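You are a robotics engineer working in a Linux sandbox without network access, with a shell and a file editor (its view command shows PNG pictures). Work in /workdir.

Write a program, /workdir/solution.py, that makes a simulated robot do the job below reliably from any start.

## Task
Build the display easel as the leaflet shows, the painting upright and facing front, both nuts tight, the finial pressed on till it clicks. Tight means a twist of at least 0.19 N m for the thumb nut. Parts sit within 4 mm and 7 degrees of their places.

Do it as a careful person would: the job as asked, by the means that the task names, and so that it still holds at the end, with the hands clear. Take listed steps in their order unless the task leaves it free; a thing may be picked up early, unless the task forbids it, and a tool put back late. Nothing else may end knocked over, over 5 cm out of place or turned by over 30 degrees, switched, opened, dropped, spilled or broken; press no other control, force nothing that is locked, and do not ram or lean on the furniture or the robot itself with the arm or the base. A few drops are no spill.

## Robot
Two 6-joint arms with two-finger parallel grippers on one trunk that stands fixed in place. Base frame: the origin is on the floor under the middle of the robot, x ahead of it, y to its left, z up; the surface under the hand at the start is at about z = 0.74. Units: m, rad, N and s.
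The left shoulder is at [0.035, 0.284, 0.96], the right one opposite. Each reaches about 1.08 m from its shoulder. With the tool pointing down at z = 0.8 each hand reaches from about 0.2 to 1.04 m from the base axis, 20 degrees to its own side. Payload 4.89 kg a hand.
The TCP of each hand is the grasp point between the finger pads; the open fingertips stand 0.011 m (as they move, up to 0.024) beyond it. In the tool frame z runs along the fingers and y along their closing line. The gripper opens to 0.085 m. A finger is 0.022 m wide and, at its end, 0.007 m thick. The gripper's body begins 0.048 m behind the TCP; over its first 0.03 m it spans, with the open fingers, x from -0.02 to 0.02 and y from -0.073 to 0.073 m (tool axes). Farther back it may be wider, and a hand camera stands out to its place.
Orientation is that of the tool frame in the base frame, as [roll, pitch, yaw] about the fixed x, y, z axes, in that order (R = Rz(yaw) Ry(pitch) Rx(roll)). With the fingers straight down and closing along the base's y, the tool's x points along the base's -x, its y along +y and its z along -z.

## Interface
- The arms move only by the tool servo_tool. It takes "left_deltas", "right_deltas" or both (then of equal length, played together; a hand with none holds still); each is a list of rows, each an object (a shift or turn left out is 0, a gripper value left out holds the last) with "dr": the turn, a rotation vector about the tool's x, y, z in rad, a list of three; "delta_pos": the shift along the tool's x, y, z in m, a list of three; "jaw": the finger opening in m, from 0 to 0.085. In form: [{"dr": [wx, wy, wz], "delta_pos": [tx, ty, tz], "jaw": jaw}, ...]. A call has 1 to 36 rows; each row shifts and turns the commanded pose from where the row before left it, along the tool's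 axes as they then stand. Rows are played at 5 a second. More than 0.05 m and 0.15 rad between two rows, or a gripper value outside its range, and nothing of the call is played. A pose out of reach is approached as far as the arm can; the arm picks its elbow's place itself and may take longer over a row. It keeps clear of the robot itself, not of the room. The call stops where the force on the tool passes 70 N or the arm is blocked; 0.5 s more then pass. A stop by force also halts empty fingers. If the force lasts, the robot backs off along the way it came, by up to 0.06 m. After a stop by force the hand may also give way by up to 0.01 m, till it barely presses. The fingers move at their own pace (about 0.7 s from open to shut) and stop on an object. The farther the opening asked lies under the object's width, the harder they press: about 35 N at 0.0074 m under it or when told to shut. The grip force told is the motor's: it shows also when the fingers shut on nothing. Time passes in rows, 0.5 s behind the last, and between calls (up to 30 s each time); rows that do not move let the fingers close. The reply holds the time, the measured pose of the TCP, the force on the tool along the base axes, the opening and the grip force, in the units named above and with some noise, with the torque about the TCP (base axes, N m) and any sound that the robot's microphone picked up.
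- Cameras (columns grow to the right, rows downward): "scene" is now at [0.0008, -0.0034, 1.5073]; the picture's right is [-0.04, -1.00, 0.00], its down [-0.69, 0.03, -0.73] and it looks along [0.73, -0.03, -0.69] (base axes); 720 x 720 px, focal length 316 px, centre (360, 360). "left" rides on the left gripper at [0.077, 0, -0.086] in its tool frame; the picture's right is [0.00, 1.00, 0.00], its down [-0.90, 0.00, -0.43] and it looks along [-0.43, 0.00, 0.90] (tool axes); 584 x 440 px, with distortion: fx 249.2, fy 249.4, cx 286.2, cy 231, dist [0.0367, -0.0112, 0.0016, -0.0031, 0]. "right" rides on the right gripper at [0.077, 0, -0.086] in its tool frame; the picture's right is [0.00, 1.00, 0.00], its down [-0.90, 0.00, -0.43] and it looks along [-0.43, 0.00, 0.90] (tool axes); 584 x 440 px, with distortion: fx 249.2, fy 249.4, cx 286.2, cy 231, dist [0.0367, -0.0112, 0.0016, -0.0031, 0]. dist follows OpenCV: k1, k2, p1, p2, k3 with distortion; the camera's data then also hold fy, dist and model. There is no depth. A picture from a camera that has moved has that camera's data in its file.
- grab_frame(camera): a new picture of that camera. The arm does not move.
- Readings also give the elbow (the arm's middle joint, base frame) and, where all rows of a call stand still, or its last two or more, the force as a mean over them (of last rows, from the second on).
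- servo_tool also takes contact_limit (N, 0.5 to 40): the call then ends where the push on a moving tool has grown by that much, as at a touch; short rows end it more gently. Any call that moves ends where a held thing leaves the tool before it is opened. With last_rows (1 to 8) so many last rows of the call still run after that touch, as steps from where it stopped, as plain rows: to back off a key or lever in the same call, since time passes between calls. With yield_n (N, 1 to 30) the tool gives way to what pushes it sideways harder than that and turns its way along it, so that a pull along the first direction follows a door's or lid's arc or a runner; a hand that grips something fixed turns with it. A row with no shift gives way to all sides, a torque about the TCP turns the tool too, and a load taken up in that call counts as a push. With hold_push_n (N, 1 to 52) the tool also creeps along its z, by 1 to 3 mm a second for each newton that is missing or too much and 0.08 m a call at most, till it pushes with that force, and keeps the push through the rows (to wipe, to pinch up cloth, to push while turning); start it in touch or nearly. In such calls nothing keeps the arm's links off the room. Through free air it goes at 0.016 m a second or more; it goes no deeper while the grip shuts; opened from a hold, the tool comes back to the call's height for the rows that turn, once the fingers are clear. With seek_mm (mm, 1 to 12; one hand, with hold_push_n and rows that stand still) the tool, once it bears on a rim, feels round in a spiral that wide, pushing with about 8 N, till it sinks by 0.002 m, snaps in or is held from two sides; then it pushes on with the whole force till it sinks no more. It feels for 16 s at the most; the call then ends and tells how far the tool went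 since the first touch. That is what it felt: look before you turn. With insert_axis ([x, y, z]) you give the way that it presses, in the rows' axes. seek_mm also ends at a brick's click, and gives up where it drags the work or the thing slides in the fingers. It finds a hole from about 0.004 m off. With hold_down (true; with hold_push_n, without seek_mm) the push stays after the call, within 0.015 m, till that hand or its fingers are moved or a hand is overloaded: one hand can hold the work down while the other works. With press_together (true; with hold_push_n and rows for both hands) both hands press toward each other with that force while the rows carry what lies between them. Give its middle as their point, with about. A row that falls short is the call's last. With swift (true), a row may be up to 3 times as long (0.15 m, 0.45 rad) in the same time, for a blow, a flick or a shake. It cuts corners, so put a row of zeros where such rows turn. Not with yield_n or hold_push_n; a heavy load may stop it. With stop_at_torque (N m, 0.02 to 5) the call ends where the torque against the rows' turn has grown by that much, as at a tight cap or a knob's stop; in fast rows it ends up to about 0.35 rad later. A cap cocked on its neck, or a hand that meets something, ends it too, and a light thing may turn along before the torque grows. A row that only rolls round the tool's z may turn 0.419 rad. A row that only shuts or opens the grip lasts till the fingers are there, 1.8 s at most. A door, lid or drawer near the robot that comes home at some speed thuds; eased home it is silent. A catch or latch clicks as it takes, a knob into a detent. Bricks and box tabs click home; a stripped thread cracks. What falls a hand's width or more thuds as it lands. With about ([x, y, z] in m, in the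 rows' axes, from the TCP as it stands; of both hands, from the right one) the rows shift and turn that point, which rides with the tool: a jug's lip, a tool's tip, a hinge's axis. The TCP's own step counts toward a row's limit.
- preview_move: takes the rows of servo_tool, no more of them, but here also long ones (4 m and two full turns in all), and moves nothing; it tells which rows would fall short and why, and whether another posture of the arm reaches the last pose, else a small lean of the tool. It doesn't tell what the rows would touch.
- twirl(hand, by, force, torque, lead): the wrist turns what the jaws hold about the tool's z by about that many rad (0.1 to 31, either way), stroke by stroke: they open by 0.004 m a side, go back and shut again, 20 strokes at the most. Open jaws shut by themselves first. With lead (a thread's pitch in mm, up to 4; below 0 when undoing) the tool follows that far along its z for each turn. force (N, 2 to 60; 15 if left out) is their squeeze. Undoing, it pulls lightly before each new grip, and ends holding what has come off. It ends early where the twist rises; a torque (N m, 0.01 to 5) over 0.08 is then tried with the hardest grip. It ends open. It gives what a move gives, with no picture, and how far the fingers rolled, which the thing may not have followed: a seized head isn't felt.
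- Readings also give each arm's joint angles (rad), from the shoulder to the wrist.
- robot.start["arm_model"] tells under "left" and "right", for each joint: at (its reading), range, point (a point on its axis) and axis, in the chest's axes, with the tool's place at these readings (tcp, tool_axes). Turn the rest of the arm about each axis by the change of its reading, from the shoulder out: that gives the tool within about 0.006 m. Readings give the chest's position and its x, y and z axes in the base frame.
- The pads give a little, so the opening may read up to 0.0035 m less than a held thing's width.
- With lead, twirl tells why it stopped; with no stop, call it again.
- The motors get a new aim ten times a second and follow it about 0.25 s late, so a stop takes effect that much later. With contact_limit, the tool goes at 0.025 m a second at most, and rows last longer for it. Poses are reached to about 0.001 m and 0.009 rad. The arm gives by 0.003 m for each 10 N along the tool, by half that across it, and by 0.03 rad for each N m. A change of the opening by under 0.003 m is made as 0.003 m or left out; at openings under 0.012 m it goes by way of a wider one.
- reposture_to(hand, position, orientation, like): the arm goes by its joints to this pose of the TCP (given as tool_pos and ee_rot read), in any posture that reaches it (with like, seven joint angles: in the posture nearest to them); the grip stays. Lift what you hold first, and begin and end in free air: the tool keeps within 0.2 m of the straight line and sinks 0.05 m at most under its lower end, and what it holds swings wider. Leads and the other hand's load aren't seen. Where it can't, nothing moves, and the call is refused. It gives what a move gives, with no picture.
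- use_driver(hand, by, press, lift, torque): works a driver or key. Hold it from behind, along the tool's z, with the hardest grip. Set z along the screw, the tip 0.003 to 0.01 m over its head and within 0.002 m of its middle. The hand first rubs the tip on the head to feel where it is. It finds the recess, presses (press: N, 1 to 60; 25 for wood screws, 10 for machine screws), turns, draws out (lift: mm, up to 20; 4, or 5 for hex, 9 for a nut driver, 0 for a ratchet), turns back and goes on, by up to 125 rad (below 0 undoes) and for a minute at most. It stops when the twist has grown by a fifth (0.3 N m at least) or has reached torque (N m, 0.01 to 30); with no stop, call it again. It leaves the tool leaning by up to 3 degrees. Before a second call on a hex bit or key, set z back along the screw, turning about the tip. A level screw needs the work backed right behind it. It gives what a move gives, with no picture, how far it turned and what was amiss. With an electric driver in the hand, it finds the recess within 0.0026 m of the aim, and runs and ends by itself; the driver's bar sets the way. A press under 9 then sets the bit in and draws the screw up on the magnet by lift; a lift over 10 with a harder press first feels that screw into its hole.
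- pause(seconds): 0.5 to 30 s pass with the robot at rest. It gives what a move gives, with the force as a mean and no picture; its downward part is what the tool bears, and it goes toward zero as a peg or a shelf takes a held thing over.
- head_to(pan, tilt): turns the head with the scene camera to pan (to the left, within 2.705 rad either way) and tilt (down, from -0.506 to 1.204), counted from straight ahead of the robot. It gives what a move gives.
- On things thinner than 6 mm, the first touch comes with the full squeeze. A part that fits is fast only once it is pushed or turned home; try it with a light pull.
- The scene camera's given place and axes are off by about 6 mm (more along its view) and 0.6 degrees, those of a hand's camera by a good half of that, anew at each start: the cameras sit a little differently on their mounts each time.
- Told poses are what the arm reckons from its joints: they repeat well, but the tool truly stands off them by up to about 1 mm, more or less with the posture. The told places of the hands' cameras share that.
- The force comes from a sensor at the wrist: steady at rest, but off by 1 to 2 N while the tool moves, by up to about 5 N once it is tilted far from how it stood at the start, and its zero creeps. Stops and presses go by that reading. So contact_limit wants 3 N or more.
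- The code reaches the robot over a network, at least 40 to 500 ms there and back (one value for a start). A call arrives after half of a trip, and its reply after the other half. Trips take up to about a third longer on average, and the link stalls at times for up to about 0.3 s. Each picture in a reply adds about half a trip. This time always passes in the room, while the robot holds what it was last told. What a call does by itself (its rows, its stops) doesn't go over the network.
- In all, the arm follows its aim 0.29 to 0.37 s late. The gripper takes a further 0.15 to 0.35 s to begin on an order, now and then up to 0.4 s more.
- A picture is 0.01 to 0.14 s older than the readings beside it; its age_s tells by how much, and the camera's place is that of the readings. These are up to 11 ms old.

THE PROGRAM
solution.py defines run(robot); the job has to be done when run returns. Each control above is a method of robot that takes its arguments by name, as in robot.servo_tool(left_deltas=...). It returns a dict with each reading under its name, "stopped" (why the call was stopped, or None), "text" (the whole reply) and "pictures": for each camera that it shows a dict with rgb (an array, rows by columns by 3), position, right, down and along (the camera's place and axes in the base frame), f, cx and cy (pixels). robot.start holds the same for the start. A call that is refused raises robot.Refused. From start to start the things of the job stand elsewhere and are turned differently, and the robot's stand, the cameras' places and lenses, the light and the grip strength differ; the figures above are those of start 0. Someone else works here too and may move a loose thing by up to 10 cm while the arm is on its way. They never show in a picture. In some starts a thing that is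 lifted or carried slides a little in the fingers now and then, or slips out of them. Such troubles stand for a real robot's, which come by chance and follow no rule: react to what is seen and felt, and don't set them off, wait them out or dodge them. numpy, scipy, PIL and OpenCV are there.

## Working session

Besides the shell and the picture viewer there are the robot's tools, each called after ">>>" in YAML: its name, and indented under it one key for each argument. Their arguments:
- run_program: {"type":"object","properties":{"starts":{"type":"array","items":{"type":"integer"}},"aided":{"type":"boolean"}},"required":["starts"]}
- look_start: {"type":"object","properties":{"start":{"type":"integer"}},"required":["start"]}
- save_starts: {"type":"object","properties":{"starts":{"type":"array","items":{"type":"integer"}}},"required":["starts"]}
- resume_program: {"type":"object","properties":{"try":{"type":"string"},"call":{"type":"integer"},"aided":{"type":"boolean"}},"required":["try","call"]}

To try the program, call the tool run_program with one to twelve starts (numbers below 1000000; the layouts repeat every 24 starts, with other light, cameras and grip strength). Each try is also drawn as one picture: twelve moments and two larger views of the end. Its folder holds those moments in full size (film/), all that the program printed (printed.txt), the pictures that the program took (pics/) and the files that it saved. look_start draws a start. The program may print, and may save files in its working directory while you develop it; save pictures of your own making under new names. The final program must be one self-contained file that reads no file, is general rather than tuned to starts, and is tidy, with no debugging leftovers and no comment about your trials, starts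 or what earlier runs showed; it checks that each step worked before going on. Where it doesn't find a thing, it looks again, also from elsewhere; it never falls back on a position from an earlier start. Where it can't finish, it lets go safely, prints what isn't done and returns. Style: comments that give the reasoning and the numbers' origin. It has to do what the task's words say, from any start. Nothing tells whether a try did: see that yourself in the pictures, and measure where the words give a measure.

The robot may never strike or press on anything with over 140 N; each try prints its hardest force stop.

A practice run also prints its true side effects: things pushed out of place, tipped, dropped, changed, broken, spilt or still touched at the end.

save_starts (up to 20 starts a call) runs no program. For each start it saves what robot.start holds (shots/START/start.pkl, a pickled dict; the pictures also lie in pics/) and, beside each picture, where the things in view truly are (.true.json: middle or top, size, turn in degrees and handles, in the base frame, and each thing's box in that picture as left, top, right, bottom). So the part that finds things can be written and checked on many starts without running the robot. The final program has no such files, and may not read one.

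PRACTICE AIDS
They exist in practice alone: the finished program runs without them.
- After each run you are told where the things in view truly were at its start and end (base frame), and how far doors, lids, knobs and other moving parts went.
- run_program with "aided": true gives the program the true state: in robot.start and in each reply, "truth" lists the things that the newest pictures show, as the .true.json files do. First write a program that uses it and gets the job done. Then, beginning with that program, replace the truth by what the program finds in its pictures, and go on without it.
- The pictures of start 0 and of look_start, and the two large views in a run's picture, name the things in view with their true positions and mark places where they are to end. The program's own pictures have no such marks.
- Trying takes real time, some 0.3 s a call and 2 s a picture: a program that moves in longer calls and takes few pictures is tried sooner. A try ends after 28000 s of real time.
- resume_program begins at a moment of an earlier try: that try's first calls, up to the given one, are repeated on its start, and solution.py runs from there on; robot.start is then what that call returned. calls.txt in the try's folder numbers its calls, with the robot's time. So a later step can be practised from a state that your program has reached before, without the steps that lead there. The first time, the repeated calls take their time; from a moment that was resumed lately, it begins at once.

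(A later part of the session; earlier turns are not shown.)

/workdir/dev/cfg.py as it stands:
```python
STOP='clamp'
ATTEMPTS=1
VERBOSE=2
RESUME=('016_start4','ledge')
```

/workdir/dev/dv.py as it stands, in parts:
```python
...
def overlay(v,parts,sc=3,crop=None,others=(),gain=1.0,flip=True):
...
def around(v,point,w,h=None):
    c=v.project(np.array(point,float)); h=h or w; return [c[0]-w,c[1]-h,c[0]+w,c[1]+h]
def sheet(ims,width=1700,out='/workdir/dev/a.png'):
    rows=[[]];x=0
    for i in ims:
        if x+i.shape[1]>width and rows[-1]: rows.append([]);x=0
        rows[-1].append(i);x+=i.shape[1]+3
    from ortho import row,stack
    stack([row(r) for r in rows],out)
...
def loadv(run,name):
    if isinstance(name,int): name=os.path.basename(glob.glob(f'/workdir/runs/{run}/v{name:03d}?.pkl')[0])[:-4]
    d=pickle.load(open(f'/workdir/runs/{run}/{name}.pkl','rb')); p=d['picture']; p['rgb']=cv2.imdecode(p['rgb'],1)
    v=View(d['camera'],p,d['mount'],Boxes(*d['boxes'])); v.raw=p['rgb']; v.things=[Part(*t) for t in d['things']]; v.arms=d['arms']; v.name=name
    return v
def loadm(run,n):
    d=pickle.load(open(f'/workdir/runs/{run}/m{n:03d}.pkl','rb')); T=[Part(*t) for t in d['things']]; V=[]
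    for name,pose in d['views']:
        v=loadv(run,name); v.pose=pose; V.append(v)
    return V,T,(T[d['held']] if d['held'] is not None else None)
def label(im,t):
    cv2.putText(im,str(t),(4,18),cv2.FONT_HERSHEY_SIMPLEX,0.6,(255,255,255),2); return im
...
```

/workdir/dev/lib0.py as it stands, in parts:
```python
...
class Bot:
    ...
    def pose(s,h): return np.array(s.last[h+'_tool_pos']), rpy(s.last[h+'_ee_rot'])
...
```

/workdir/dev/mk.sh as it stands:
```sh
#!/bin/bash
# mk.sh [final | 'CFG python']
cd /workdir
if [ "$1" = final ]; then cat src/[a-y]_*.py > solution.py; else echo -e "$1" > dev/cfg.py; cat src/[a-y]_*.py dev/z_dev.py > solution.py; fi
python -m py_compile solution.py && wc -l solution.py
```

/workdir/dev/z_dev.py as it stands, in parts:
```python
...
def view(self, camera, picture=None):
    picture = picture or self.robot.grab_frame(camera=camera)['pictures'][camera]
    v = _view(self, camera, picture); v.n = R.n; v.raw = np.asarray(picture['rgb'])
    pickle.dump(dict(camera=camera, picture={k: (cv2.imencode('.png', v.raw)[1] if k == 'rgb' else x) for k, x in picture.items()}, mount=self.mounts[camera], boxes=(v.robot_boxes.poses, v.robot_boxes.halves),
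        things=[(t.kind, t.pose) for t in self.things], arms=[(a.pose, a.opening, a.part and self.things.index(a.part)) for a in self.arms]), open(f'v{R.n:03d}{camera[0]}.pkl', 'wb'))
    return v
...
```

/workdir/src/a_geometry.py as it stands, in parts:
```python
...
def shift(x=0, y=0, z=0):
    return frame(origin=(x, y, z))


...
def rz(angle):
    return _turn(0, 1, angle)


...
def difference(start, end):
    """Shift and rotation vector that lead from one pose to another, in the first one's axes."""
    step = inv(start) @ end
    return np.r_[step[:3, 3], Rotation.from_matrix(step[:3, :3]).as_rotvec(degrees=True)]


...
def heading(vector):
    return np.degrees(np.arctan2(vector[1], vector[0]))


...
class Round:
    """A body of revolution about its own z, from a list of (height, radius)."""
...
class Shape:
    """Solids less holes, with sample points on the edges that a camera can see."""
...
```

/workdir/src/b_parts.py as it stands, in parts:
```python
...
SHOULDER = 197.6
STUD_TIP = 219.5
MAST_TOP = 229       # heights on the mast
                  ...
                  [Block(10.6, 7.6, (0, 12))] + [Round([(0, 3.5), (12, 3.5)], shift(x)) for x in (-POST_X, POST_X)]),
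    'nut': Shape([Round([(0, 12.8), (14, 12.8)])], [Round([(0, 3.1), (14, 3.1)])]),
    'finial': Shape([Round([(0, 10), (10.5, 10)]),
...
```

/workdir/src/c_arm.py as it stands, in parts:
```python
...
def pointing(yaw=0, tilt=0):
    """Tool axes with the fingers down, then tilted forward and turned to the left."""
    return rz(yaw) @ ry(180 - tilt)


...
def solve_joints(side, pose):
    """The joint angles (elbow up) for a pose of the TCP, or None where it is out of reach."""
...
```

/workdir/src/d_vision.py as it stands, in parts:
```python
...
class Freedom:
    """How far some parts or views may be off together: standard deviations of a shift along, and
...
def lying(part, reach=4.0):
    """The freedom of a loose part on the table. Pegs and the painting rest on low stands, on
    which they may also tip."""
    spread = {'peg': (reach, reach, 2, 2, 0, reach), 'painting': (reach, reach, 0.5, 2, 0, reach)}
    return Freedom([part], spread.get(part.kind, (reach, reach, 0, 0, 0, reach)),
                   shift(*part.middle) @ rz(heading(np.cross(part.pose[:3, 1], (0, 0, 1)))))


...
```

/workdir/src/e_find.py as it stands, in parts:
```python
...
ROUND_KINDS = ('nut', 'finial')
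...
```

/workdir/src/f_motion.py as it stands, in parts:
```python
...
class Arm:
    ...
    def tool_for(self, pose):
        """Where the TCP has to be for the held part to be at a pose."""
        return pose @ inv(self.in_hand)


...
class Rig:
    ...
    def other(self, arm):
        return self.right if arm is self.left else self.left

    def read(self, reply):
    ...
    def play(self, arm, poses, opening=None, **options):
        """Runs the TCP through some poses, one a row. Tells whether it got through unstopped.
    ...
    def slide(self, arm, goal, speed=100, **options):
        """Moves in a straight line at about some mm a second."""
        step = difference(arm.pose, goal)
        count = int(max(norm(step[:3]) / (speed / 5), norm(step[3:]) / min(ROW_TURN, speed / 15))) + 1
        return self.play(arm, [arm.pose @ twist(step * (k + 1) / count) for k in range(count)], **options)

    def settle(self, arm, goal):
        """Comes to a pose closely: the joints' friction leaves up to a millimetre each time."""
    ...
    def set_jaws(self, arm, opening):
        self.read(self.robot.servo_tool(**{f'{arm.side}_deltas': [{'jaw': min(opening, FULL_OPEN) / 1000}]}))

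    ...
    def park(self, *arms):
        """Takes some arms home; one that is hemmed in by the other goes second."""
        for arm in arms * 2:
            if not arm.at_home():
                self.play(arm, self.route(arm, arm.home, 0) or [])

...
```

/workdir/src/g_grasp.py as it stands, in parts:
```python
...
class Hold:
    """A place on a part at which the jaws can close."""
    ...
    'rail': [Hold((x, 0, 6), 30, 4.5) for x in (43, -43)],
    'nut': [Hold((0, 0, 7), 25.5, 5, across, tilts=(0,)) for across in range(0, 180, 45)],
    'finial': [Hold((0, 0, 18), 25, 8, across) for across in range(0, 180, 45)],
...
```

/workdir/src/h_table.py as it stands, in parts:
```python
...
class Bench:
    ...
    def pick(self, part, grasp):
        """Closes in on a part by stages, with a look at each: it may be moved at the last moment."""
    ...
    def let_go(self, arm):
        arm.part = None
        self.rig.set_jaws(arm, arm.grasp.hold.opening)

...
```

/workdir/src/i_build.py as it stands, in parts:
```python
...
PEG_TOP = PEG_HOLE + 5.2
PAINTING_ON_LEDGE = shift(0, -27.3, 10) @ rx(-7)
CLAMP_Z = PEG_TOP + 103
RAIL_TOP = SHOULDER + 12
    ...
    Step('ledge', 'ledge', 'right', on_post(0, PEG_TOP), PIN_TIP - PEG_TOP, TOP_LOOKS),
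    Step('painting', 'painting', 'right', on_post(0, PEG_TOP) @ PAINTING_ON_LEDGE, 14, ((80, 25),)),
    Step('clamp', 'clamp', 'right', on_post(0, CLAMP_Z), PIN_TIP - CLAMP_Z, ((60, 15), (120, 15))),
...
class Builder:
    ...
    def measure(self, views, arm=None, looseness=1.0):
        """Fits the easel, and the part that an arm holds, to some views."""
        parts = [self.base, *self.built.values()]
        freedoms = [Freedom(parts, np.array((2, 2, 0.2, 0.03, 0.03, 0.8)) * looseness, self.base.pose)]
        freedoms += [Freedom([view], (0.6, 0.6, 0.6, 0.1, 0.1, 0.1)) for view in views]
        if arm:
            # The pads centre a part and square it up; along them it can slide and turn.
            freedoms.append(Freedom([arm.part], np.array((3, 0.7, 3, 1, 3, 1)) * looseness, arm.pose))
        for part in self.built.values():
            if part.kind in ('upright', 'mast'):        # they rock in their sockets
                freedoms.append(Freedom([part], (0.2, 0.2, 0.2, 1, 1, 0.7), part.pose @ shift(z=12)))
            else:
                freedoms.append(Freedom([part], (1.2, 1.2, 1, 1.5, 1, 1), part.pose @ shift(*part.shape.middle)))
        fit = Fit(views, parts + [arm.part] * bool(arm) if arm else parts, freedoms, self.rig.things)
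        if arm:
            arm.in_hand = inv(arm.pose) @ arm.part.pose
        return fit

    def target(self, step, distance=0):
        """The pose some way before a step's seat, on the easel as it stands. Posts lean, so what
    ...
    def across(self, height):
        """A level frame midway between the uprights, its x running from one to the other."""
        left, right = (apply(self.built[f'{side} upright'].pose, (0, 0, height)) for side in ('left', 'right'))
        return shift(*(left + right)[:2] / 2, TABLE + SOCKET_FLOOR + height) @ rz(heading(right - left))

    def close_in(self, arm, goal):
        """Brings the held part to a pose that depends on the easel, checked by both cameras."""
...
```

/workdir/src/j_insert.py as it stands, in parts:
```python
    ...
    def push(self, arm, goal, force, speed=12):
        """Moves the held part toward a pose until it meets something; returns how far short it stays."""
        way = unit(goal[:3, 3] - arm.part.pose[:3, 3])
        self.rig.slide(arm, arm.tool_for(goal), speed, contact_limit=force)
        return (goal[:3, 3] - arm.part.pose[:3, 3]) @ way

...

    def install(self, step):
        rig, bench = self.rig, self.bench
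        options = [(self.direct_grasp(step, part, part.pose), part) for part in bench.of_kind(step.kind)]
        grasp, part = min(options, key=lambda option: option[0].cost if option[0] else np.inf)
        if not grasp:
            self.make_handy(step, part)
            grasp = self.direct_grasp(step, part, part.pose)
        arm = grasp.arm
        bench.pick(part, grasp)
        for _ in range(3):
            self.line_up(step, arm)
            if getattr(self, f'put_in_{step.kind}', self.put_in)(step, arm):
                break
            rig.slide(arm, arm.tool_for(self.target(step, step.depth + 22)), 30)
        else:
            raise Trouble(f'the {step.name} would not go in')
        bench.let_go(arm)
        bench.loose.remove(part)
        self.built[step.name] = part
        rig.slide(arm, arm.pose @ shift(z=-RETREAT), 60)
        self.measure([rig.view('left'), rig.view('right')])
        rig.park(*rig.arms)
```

View /workdir/dev/a.png

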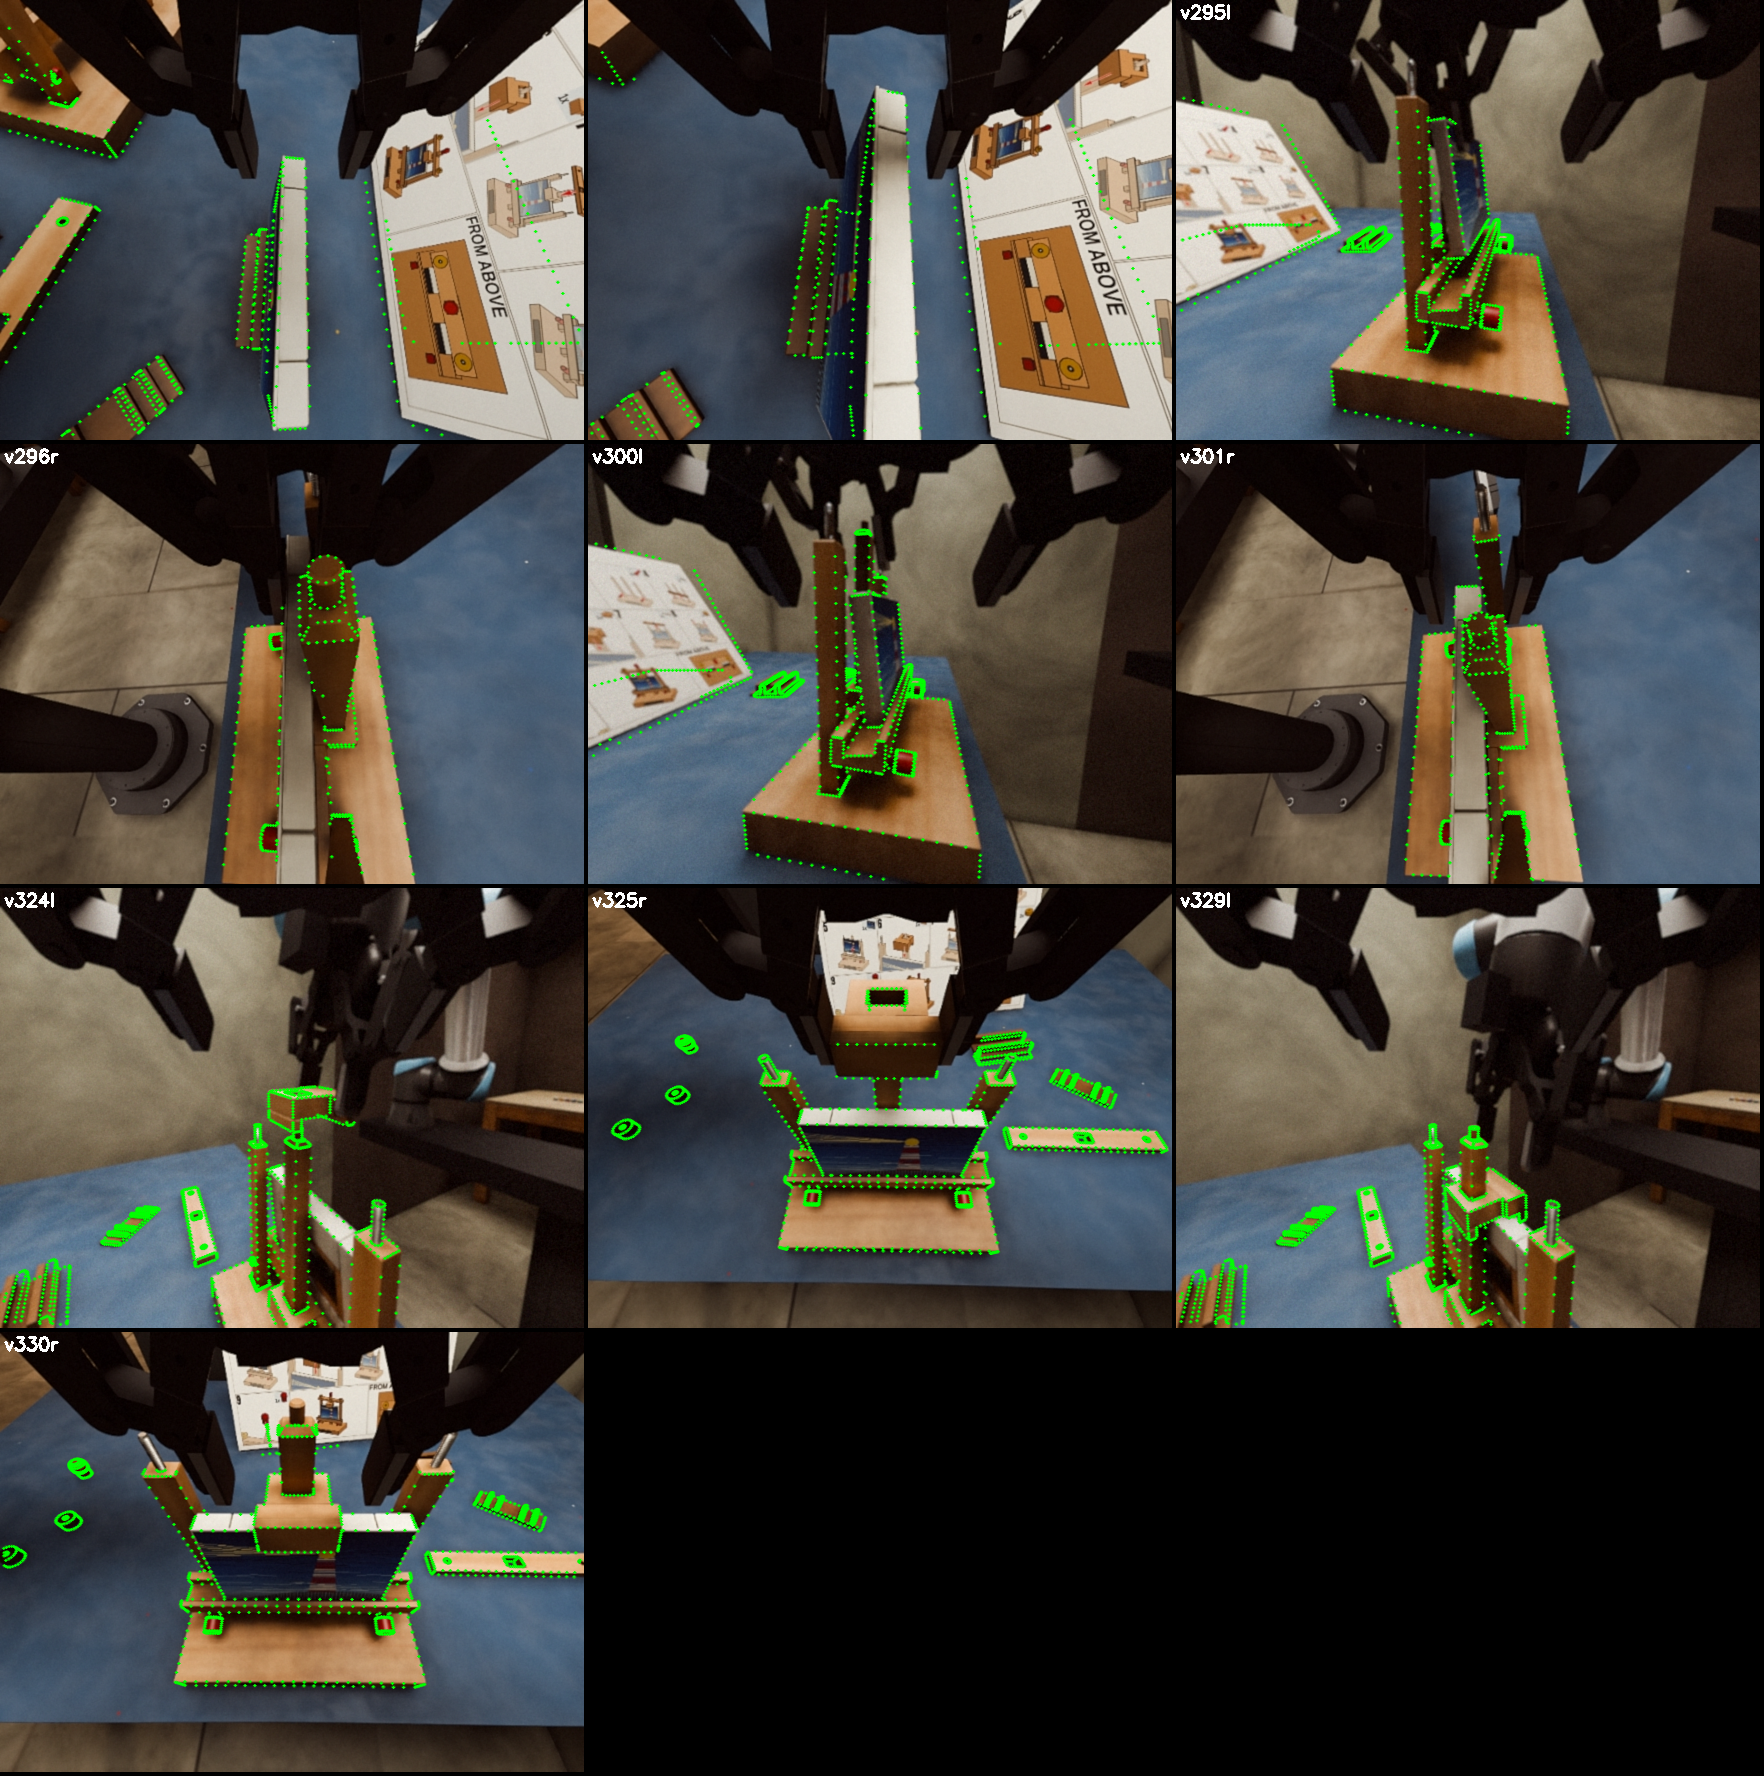

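```bash
cd /workdir; python - <<'E'
s=open('src/j_insert.py').read()
s=s.replace('''    def install(self''','''    def put_in_rail(self, step, arm):
        """The mast enters first and is then led to where both holes lie over their studs."""
        if self.push(arm, self.target(step, STUD_TIP + 3 - SHOULDER), 5) > 2:
            return False
        self.close_in(arm, lambda: self.across(STUD_TIP) @ shift(z=3))
        return self.push(arm, self.across(STUD_TIP) @ shift(z=SHOULDER - STUD_TIP - 2), 5) < 4.5

    def install(self''')
open('src/j_insert.py','w').write(s)
s=open('src/i_build.py').read()
s=s.replace("PAINTING_ON_LEDGE, 14, ((80, 25),))","PAINTING_ON_LEDGE, 14, ((20, 15), (60, 20)))").replace("CLAMP_Z = PEG_TOP + 103","CLAMP_Z = PEG_TOP + 101")
open('src/i_build.py','w').write(s)
s=open('src/d_vision.py').read()
s=s.replace("'painting': (reach, reach, 0.5, 2, 0, reach)","'painting': (reach, reach, 0.3, 0.5, 0, reach)")
open('src/d_vision.py','w').write(s)
E
dev/mk.sh "STOP='rail'\nATTEMPTS=1\nVERBOSE=2\nRESUME=('017_start4','clamp')"
```

```text
1639 solution.py
```

>>> resume_program:
  try: "runs/017_start4"
  call: 332
  aided: true

```text
start 4: the program ran to its end; ended at 698 s after 59 calls; force stops 0; side effects: none; picture: runs/018_start4/film.png
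truly, at the start (base frame, m): easel base middle [0.808, -0.054, 0.756], turned 20.0 degrees; easel upright middle [0.777, 0.099, 0.747], turned -98.0 degrees; easel upright middle [0.862, 0.209, 0.747], turned -88.0 degrees; easel mast middle [0.835, 0.265, 0.747], turned -88.0 degrees; ledge peg middle [0.893, -0.363, 0.751], turned -128.0 degrees; ledge peg middle [0.864, -0.401, 0.751], turned -128.0 degrees; easel ledge middle [0.706, -0.463, 0.751], turned 89.0 degrees; lighthouse painting middle [0.968, -0.265, 0.797], turned -80.0 degrees; canvas clamp middle [0.703, -0.28, 0.752], turned -111.0 degrees; easel top rail middle [0.775, -0.334, 0.746], turned -91.0 degrees; thumb nut middle [0.789, 0.356, 0.747], turned -141.0 degrees; thumb nut middle [0.855, 0.309, 0.747], turned -96.0 degrees; mast finial middle [0.973, 0.345, 0.754], turned -124.0 degrees; peg rest middle [0.875, -0.38, 0.745], turned -128.0 degrees; canvas holder middle [0.968, -0.265, 0.752], turned -80.0 degrees
truly, at the end (base frame, m): easel base middle [0.706, -0.049, 0.756], turned -90.0 degrees; easel upright middle [0.73, 0.036, 0.858], turned -90.0 degrees; easel upright middle [0.728, -0.134, 0.858], turned -90.0 degrees; easel mast middle [0.728, -0.048, 0.867], turned -90.0 degrees; ledge peg middle [0.705, 0.036, 0.798], turned -92.0 degrees; ledge peg middle [0.704, -0.133, 0.798], turned -92.0 degrees; easel ledge middle [0.716, -0.049, 0.815], turned -90.0 degrees; lighthouse painting middle [0.707, -0.052, 0.864], turned -90.0 degrees; canvas clamp middle [0.717, -0.048, 0.92], turned -90.0 degrees; easel top rail middle [0.727, -0.048, 0.951], turned 90.0 degrees; thumb nut middle [0.789, 0.356, 0.747], turned -141.0 degrees; thumb nut middle [0.855, 0.309, 0.747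], turned -96.0 degrees; mast finial middle [0.973, 0.345, 0.754], turned -124.0 degrees; peg rest middle [0.877, -0.378, 0.745], turned -128.0 degrees
[332] pick rail right 1 [ 776. -334.  746.] z [-0. -0. -1.]  t=611
[334]  look True 0.80 fill 1.00 [ 0.2 -0.1  0. ]
[336]  look True 0.68 fill 1.00 [0.1 0.2 0. ]
[339]  look True 0.64 fill 1.00 [-0.2 -0.   0. ]
[341]  held 30.0
[349]  meas rail 0.55 e[0,-1,1] hand [-0.5  0.4  0.9  0.1  0.1  0.4] base [ 0.2  0.7 -0. ] 0.83
[355]  meas rail 0.50 e[0,-1,0] hand [ 0.  -0.2  0.1 -0.2 -0.2 -0.1] base [-0.1 -0.2  0.1] 0.80
[361]  meas rail 0.52 e[0,0,1] hand [ 0.5 -0.1  0.  -0.1 -0.2 -0. ] base [-0.1 -0.1 -0. ] 0.83
[362]  push short -0.3 dF [ 0.1 -0.2 -0.5]
[368]  meas rail 0.55 e[-1,-1,1] hand [-0.4  0.  -0.1 -0.   0.  -0. ] base [-0.  -0.3  0.1] 0.83
[374]  meas rail 0.56 e[0,-1,0] hand [-0.2 -0.1 -0.1 -0.1  0.1  0.1] base [0.1 0.  0. ] 0.81
[380]  meas rail 0.55 e[-1,-1,1] hand [-0.3 -0.2  0.1 -0.3  0.1 -0.1] base [ 0.1 -0.1 -0.1] 0.80
[384]  meas rail 0.56 e[-1,-1,1] hand [ 0.1 -0.   0.2  0.  -0.  -0. ] base [-0.1 -0.1  0. ] 0.79
[385]  push short 2.4 dF [ 0.  -0.2  4.7]
[389]  meas rail 0.60 e[1,-1,1] hand  base [ 0.4 -0.5  0.1] 0.82
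[391] == done rail call 391 t=698
[391] {'left upright': [-0.5, 0.6, -0.1, 0.9, 0.1, 0.4], 'mast': [0.0, -0.2, 0.3, 1.1, -0.4, -0.2], 'right upright': [0.2, -0.9, -0.7, 0.7, -1.0, -0.3], 'right peg': [0.1, -1.3, -0.9, 4.4, 0.4, -1.3], 'left peg': [0.2, -1.1, 0.4, 5.8, 0.7, 0.0], 'ledge': [-0.3, -0.7, -0.4, 2.7, -0.1, 0.1], 'painting': [0.5, 1.1, -1.4, 3.0, -1.3, -0.2], 'clamp': [-1.2, -3.6, 2.0, -1.4, -0.4, 0.1], 'rail': [-0.4, -2.7, 0.6, 0.6, -0.3, 0.7]}
[391] end t=698 cpu=6
```

```bash
cd /workdir; python - <<'E'
s=open('src/j_insert.py').read()
s=s.replace('''    def install(self''','''    def put_in_nut(self, step, arm):
        rig = self.rig
        print('nut short', self.push(arm, self.target(step), 4))
        for _ in range(4):
            reply = rig.read(rig.robot.twirl(hand=arm.side, by=31, force=15, torque=0.25, lead=1))
            print(reply['text'][:900], arm.pose[:3, 3], arm.force, arm.torque)
            self.measure([rig.view('left'), rig.view('right')], arm)
            if reply['stopped']:
                break
        return True

    def install(self''')
open('src/j_insert.py','w').write(s)
E
dev/mk.sh "STOP='leftnut'\nATTEMPTS=1\nVERBOSE=2\nRESUME=('018_start4','rail')"
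```

```text
1650 solution.py
```

>>> resume_program:
  try: "runs/018_start4"
  call: 391
  aided: true

```text
start 4: the program ran to its end; ended at 776 s after 37 calls; force stops 0; side effects: none; picture: runs/019_start4/film.png
truly, at the start (base frame, m): easel base middle [0.808, -0.054, 0.756], turned 20.0 degrees; easel upright middle [0.777, 0.099, 0.747], turned -98.0 degrees; easel upright middle [0.862, 0.209, 0.747], turned -88.0 degrees; easel mast middle [0.835, 0.265, 0.747], turned -88.0 degrees; ledge peg middle [0.893, -0.363, 0.751], turned -128.0 degrees; ledge peg middle [0.864, -0.401, 0.751], turned -128.0 degrees; easel ledge middle [0.706, -0.463, 0.751], turned 89.0 degrees; lighthouse painting middle [0.968, -0.265, 0.797], turned -80.0 degrees; canvas clamp middle [0.703, -0.28, 0.752], turned -111.0 degrees; easel top rail middle [0.775, -0.334, 0.746], turned -91.0 degrees; thumb nut middle [0.789, 0.356, 0.747], turned -141.0 degrees; thumb nut middle [0.855, 0.309, 0.747], turned -96.0 degrees; mast finial middle [0.973, 0.345, 0.754], turned -124.0 degrees; peg rest middle [0.875, -0.38, 0.745], turned -128.0 degrees; canvas holder middle [0.968, -0.265, 0.752], turned -80.0 degrees
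truly, at the end (base frame, m): easel base middle [0.706, -0.049, 0.756], turned -90.0 degrees; easel upright middle [0.729, 0.036, 0.858], turned -90.0 degrees; easel upright middle [0.729, -0.134, 0.858], turned -90.0 degrees; easel mast middle [0.728, -0.049, 0.867], turned -90.0 degrees; ledge peg middle [0.705, 0.036, 0.798], turned -91.0 degrees; ledge peg middle [0.704, -0.134, 0.798], turned -92.0 degrees; easel ledge middle [0.716, -0.049, 0.815], turned -90.0 degrees; lighthouse painting middle [0.707, -0.052, 0.864], turned -90.0 degrees; canvas clamp middle [0.717, -0.049, 0.92], turned -90.0 degrees; easel top rail middle [0.727, -0.048, 0.951], turned 90.0 degrees; thumb nut middle [0.855, 0.309, 0.747], turned -96.0 degrees; mast finial middle [0.973, 0.345, 0.754], turned -124.0 degrees; peg rest middle [0.877, -0.378, 0.745], turned -128.0 degrees
[391] pick nut left 3 [790. 357. 747.] z [ 0.  0. -1.]  t=698
[393]  look True 0.59 fill 1.00 [0.  0.9 0. ]
[395]  look True 0.49 fill 1.00 [0.2 0.2 0. ]
[398]  look True 0.51 fill 1.00 [ 0.3 -0.3  0. ]
[400]  held 25.6
[407]  meas nut 0.37 e[0,0,0] hand [-1.  -1.1 -0.7 -1.5  0.5 -0. ] base [-0.7 -0.1 -0. ] 0.65
[413]  meas nut 0.41 e[0,0,1] hand [-0.9 -0.9  1.4 -0.4  0.3  0. ] base [-0.   0.  -0.1] 0.58
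[418]  meas nut 0.42 e[-1,1,1] hand [-0.  -0.1  0.1 -0.2  0.1  0. ] base [-0.2 -0.1 -0. ] 0.58
[419]  push short 12.1 dF [0.3 0.4 0.9]
nut short 12.139159630006114
[420] SOUND ['heard: thud']
[420] twirl {'stopped': 'the grip shut on nothing', 'heard': 'thud', 'fingers rolled': 2.269, 'strokes': 2}
time_s: 761.7
left_tool_pos: [0.7304, 0.0345, 0.9923]
left_ee_rot: [-3.126, 0.029, -3.06]
left_wrist_force: [0.3, 0.5, 0.7]
left_mean force: [0.44, 0.41, 0.71]
left_ft_torque: [-0.02, -0.02, 0.0]
left_grip_width: 0.0
left_grip_force: 30.6
left_joint angles: [0.347, 0.675, 0.0, 1.051, 1.761, 1.569, 0.428]
left_elbow: [0.3081, 0.3229, 1.291]
right_tool_pos: [0.7544, -0.0382, 1.0401]
right_ee_rot: [3.14, 0.951, -1.222]
right_wrist_force: [-0.8, -0.6, -0.8]
right_mean force: [-0.93, -0.52, -0.96]
right_ft_torque: [0.13, 0.09, -0.19]
right_grip_width: 0.0851
right_grip_force: 0.1
right_joint angles: [0.082, 0.761, 0.0, 0.942, 1.347, 0.668, -2.012]
right_elbow: [0.352, -0.389, 1.2681]
chest position: [0.0, -0.0001, 0.9601]
chest axes: [[1.0, 0.0, 0.0], [0.0, 1.0, 0.0], [0.0, 0.0, 1.0]]
head pan, tilt: [-0.096, 0.74]
heard: thud
fingers rolled: 2.269
strokes: 2
stopped: the grip shut on nothing [730.4  34.5 992.3] [0.3 0.5 0.7] [-0. -0.  0.]
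[422]  meas nut 0.28 e[-223,80,231] hand [ 1.1  1.3  3.5 -0.6  0.5  0. ] base [-0.4 -0.2  0. ] 0.77
[426]  meas nut 0.08 e[-223,80,229] hand  base [-0.3  0.1 -0. ] 0.77
[428] == done leftnut call 428 t=776
[428] {'left upright': [-0.3, 0.3, 0.1, 0.7, 0.3, 0.7], 'mast': [-0.1, -0.1, -0.2, 1.0, 0.1, -0.8], 'right upright': [0.0, -0.9, -0.7, 0.8, -0.1, -0.1], 'right peg': [1.0, -1.8, -1.1, 7.9, 0.3, -0.0], 'left peg': [-0.8, -1.4, -2.3, 8.4, 0.6, 0.9], 'ledge': [-2.7, -1.1, 2.1, 4.5, -2.6, -0.5], 'painting': [3.6, -1.2, 0.6, 2.0, -2.0, -0.4], 'clamp': [0.2, -3.6, 1.5, -1.7, -0.0, 0.0], 'rail': [-0.2, -2.9, -0.4, 1.2, 0.0, -0.0], 'left nut': [3.3, -0.5, 11.5, -2.8, -1.7, 49.8]}
[428] end t=776 cpu=5
```

```bash
cd /workdir/dev; export OMP_NUM_THREADS=1 OPENBLAS_NUM_THREADS=1; python -c "
from dv import *
ims=[]
for n in (407,418):
  V,T,H=loadm('019_start4',n)
  for v in V: ims.append(label(overlay(v,T,4,around(v,H.pose[:3,3],50),gain=1.6),v.name))
v=V[1]; ims.append(overlay(v,[],4,around(v,H.pose[:3,3],50),gain=1.8))
v=V[0]; ims.append(overlay(v,[],4,around(v,H.pose[:3,3],50),gain=1.8))
v=loadv('019_start4',398); ims.append(overlay(v,[],4,around(v,[790,357,747],50),gain=1.8))
sheet(ims,1650)"; sed -n 415,422p ../runs/019_start4/calls.txt
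```

```text
415 736.7 s servo_tool
416 737.8 s servo_tool
417 737.8 s grab_frame
418 738.0 s grab_frame
419 740.1 s servo_tool
420 761.7 s twirl
421 761.8 s grab_frame
422 761.9 s grab_frame
```

View /workdir/dev/a.png

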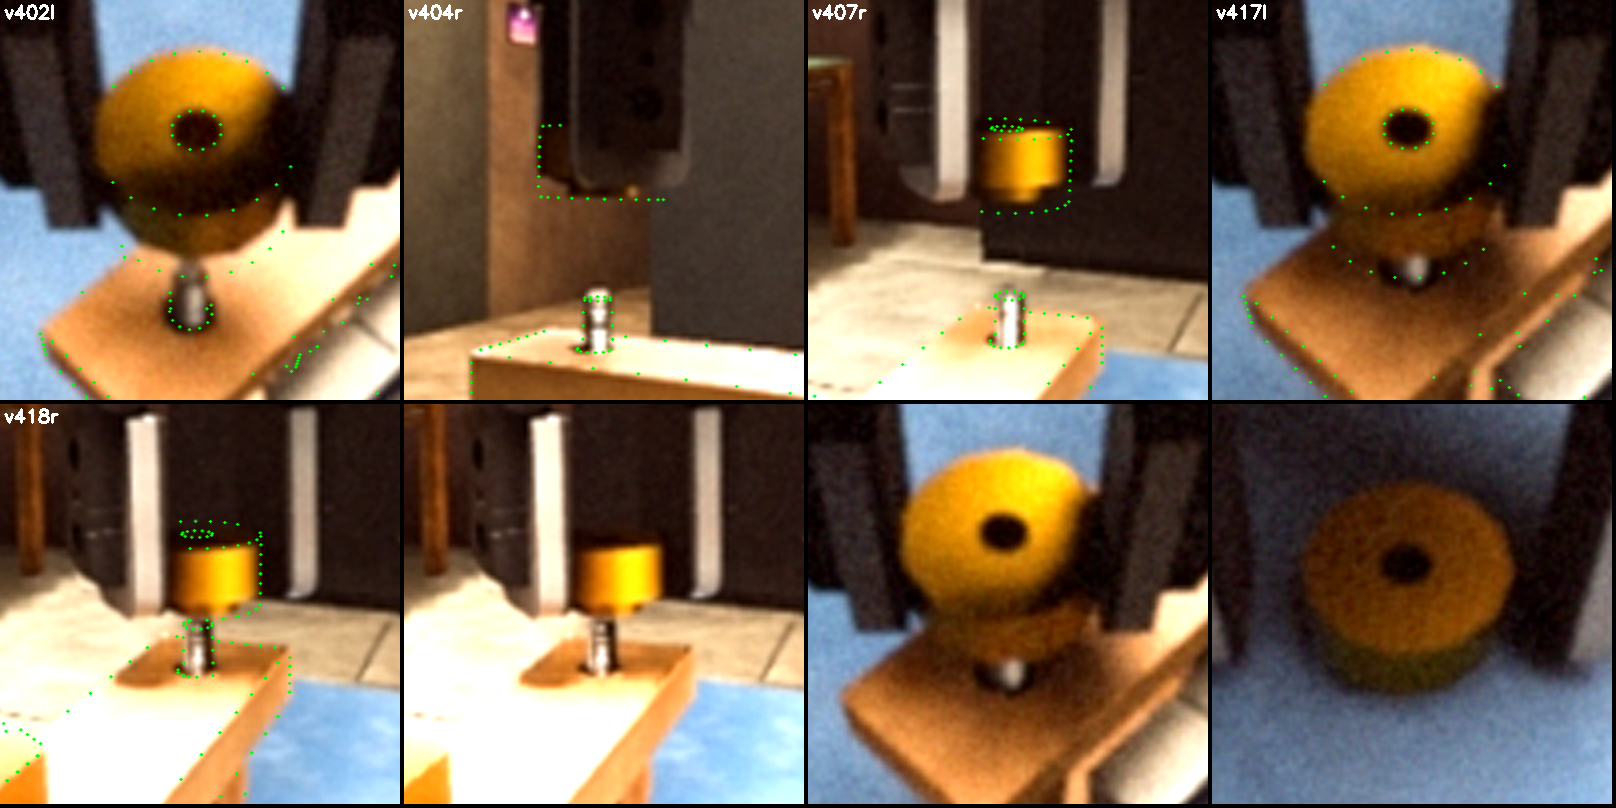

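```bash
cd /workdir; python - <<'E'
s=open('src/b_parts.py').read()
s=s.replace("Shape([Round([(0, 12.8), (14, 12.8)])], [Round([(0, 3.1), (14, 3.1)])])","Shape([Round([(0, 7.5), (3, 7.5)]), Round([(3, 12.8), (14, 12.8)])], [Round([(0, 3), (14, 3)])])")
s=s.replace("STUD_TIP = 219.5","STUD_TIP = 220")
open('src/b_parts.py','w').write(s)
s=open('src/g_grasp.py').read()
s=s.replace("Hold((0, 0, 7), 25.5, 5, across, tilts=(0,))","Hold((0, 0, 8.5), 25.5, 6, across, tilts=(0,))")
open('src/g_grasp.py','w').write(s)
s=open('src/j_insert.py').read()
a=s.index("    def put_in_nut"); b=s.index("    def install(")
s=s[:a]+'''    def wind_back(self, step, arm):
        """A nut is alike all round, so it can be offered with the wrist wound back for a long turn."""
        wrist = solve_joints(arm.side, arm.tool_for(self.target(step, step.depth)))[5]
        arm.in_hand = arm.in_hand @ rz(arm.sign * wrist - 155)

    def put_in_nut(self, step, arm):
        rig = self.rig
        rig.park(rig.other(arm))
        print('q', solve_joints(arm.side, arm.pose), arm.force)
        print('nut short', self.push(arm, self.target(step), 4))
        for k in range(5):
            rig.play(arm, [arm.tool_for(arm.part.pose @ rz(-a)) for a in range(8, 65, 8)], hold_push_n=4)
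            print(np.round(difference(self.target(step), arm.part.pose), 2).tolist(), arm.force, np.round(arm.torque, 3).tolist())
        for k in range(3):
            rig.slide(arm, shift(z=1) @ arm.pose, 10)
            print(np.round(difference(self.target(step), arm.part.pose), 2).tolist(), rig.read(rig.robot.pause(seconds=0.6))[f'{arm.side}_mean force'])
        rig.slide(arm, shift(z=-2) @ arm.pose, 10)
        for _ in range(4):
            reply = rig.read(rig.robot.twirl(hand=arm.side, by=31, force=15, torque=0.25, lead=1))
            print(np.round(difference(self.target(step), arm.part.pose), 2).tolist(), arm.force, np.round(arm.torque, 3).tolist(), reply['time_s'])
            rig.view(arm.side)
            if reply['stopped']:
                break
        return True

'''+s[b:]
s=s.replace("""        bench.pick(part, grasp)
        for _ in range(3):
""","""        bench.pick(part, grasp)
        for _ in range(3):
            if step.kind == 'nut':
                self.wind_back(step, arm)
""")
open('src/j_insert.py','w').write(s)
E
dev/mk.sh "STOP='leftnut'\nATTEMPTS=1\nVERBOSE=1\nRESUME=('018_start4','rail')"
```

```text
1666 solution.py
```

>>> resume_program:
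  try: "runs/018_start4"
  call: 391
  aided: true

```text
start 4: the program ran to its end; ended at 942 s after 65 calls; force stops 0; side effects: none; picture: runs/020_start4/film.png
truly, at the start (base frame, m): easel base middle [0.808, -0.054, 0.756], turned 20.0 degrees; easel upright middle [0.777, 0.099, 0.747], turned -98.0 degrees; easel upright middle [0.862, 0.209, 0.747], turned -88.0 degrees; easel mast middle [0.835, 0.265, 0.747], turned -88.0 degrees; ledge peg middle [0.893, -0.363, 0.751], turned -128.0 degrees; ledge peg middle [0.864, -0.401, 0.751], turned -128.0 degrees; easel ledge middle [0.706, -0.463, 0.751], turned 89.0 degrees; lighthouse painting middle [0.968, -0.265, 0.797], turned -80.0 degrees; canvas clamp middle [0.703, -0.28, 0.752], turned -111.0 degrees; easel top rail middle [0.775, -0.334, 0.746], turned -91.0 degrees; thumb nut middle [0.789, 0.356, 0.747], turned -141.0 degrees; thumb nut middle [0.855, 0.309, 0.747], turned -96.0 degrees; mast finial middle [0.973, 0.345, 0.754], turned -124.0 degrees; peg rest middle [0.875, -0.38, 0.745], turned -128.0 degrees; canvas holder middle [0.968, -0.265, 0.752], turned -80.0 degrees
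truly, at the end (base frame, m): easel base middle [0.709, -0.048, 0.756], turned -92.0 degrees; easel upright middle [0.737, 0.036, 0.858], turned -91.0 degrees; easel upright middle [0.728, -0.134, 0.858], turned -92.0 degrees; easel mast middle [0.732, -0.049, 0.867], turned -92.0 degrees; ledge peg middle [0.711, 0.037, 0.798], turned -93.0 degrees; ledge peg middle [0.704, -0.132, 0.798], turned -95.0 degrees; easel ledge middle [0.719, -0.048, 0.815], turned -92.0 degrees; lighthouse painting middle [0.709, -0.051, 0.865], turned -93.0 degrees; canvas clamp middle [0.721, -0.048, 0.92], turned -92.0 degrees; easel top rail middle [0.731, -0.049, 0.951], turned 86.0 degrees; thumb nut middle [0.737, 0.037, 0.964], turned 165.0 degrees; thumb nut middle [0.855, 0.309, 0.747], turned -96.0 degrees; mast finial middle [0.973, 0.345, 0.754], turned -124.0 degrees; peg rest middle [0.877, -0.378, 0.745], turned -128.0 degrees
[391] pick nut left 3 [790. 357. 747.] z [ 0.  0. -1.]  t=698
[400]  held 25.6
[407]  meas nut 0.32 e[-1,1,1] hand [ 0.4  0.5  0.7  1.6 -1.7 -0. ] base [-0.7  0.6  0.1] 0.64
[413]  meas nut 0.33 e[-1,2,0] hand [-0.2 -0.3 -0.6  0.8 -0.9 -0. ] base [-0.1 -0.2 -0. ] 0.64
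[419]  meas nut 0.32 e[-1,1,0] hand [-0.1 -0.1  0.1  0.6 -0.7 -0. ] base [-0.  -0.3 -0.1] 0.59
[425]  meas nut 0.42 e[-2,2,0] hand [-0.1 -0.3 -0.6  0.9 -1.1  0. ] base [-0.3  0.2  0. ] 0.61
[431]  meas nut 0.34 e[-2,2,-1] hand [ 0.  -0.1 -0.3  0.8 -0.9 -0. ] base [-0.2 -0.1  0. ] 0.61
q [ 20.8  43.7  49.   87.4  92.8 155.9] [ 0.2  0.1 -0.1]
[433]  push short 5.9 dF [ 0.4  0.5 -0.1]
nut short 5.873230185261254
[-0.11, -0.21, 5.68, 0.36, -0.19, -63.95] [0.6 0.6 4.1] [-0.11, 0.04, 0.01]
[-0.43, -0.52, 4.7, 0.21, 0.08, -127.8] [0.9 0.1 3. ] [0.01, 0.01, 0.04]
[-1.1, -0.35, 4.7, 0.16, -0.63, 168.03] [ 0.8 -0.1  4.3] [0.16, -0.32, 0.04]
[-0.38, -0.55, 4.18, 0.21, -0.56, 103.97] [ 1.  -0.3  3.2] [-0.07, -0.22, 0.03]
[-1.28, -0.64, 4.26, 0.43, -0.32, 40.08] [0.4 0.5 2.7] [-0.06, -0.07, 0.03]
[440] pause {'stopped': None}
[-1.34, -0.65, 4.36, 0.41, -0.37, 40.2] [0.15, 0.49, 0.04]
[442] pause {'stopped': None}
[-1.24, -0.55, 4.36, 0.41, -0.37, 40.32] [0.05, 0.55, -2.41]
[444] pause {'stopped': None}
[-1.34, -0.24, 4.96, 0.41, -0.37, 40.32] [0.06, 0.52, -2.25]
[446] twirl {'stopped': None, 'fingers rolled': 15.533, 'strokes': 6}
[0.68, 3.74, 0.86, 0.94, 0.93, 50.13] [ 0.7 -0.2  0.4] [0.05, 0.05, 0.01] 841.0
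[448] twirl {'stopped': None, 'fingers rolled': 15.708, 'strokes': 6}
[2.02, 8.84, -0.34, 1.38, 1.84, 50.36] [0.9 0.3 0.2] [-0.03, 0.09, 0.03] 905.2
[450] twirl {'stopped': 'the twist at the wrist rose to the torque asked for', 'fingers rolled': 2.443, 'strokes': 3}
[2.59, 10.35, 1.9, 5.12, 6.53, 97.31] [ 0.6 -0.2 -0.6] [0.04, 0.04, 0.02] 931.8
[455]  meas nut 0.20 e[8,-6,1] hand  base [-1.   3.2 -2.3] 0.65
[456] == done leftnut call 456 t=942
[456] {'left upright': [-0.4, -0.2, 0.3, 0.1, 0.1, -0.1], 'mast': [0.3, -0.3, -0.1, 0.9, -0.0, -0.1], 'right upright': [0.0, -0.4, -0.7, 1.3, 0.5, 0.7], 'right peg': [-1.2, -0.9, -3.5, 2.8, 0.5, -1.4], 'left peg': [1.2, 1.7, -1.8, -1.4, 0.8, -1.5], 'ledge': [-0.1, -0.4, -0.0, 3.9, 0.0, 0.1], 'painting': [3.3, -0.7, -0.9, 2.8, -0.0, -1.7], 'clamp': [0.1, -3.3, 2.3, -1.4, -0.2, -0.2], 'rail': [1.6, -3.2, -0.3, 0.0, -0.6, -1.2], 'left nut': [4.5, 7.9, 0.9, 5.8, 8.3, 97.1]}
[456] end t=942 cpu=6
```

```bash
cd /workdir; python - <<'E'
s=open('src/j_insert.py').read()
a=s.index("    def put_in_nut"); b=s.index("    def install(")
s=s[:a]+'''    def put_in_nut(self, step, arm):
        """The nut slips 4 mm onto the stud. One long turn then has to start the thread, since the
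        jaws open between the strokes that follow."""
        rig = self.rig
        rig.park(rig.other(arm))
        if self.push(arm, self.target(step, 3), 4) > 5:
            return False
        rig.play(arm, [arm.tool_for(arm.part.pose @ rz(-angle)) for angle in range(8, 301, 8)], hold_push_n=3)
        print(np.round(difference(self.target(step), arm.part.pose), 2).tolist(), arm.force, np.round(arm.torque, 3).tolist())
        nut = arm.part
        self.bench.let_go(arm)
        rig.settle(arm, shift(*nut.pose[:2, 3], arm.pose[2, 3]) @ pointing(heading(arm.pose[:, 1]) - 90))
        p0 = arm.pose
        for _ in range(4):
            reply = rig.read(rig.robot.twirl(hand=arm.side, by=31, force=15, torque=0.25, lead=1))
            print(np.round(difference(p0, arm.pose), 2).tolist(), arm.force, np.round(arm.torque, 3).tolist(), reply['time_s'])
            if reply['stopped']:
                break
        nut.pose = self.target(step)
        rig.set_jaws(arm, 0); p0 = arm.pose
        for k in range(7):
            print(np.round(difference(p0, arm.pose), 2).tolist(), arm.force, np.round(arm.torque, 3).tolist())
            rig.slide(arm, arm.pose @ rz(2), 20)
        return True

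    def put_in_finial(self, step, arm):
        for force in (4, 10, 20, 30):
            print('finial', force, self.push(arm, self.target(step, -12), force) - 12, arm.force, arm.opening)
            self.measure([self.rig.view('left'), self.rig.view('right')], arm)
        return True

'''+s[b:]
open('src/j_insert.py','w').write(s)
s=open('src/i_build.py').read()
s=s.replace("""            freedoms.append(Freedom([arm.part], np.array((3, 0.7, 3, 1, 3, 1)) * looseness, arm.pose))""",
"""            spread = (2, 0.5, 2, 0, 0, 0) if arm.part.kind in ROUND_KINDS else (3, 0.7, 3, 1, 3, 1)
            freedoms.append(Freedom([arm.part], np.array(spread) * looseness, arm.pose))""")
open('src/i_build.py','w').write(s)
E
dev/mk.sh "STOP='finial'\nATTEMPTS=1\nVERBOSE=1\nRESUME=('018_start4','rail')"
```

```text
1678 solution.py
```

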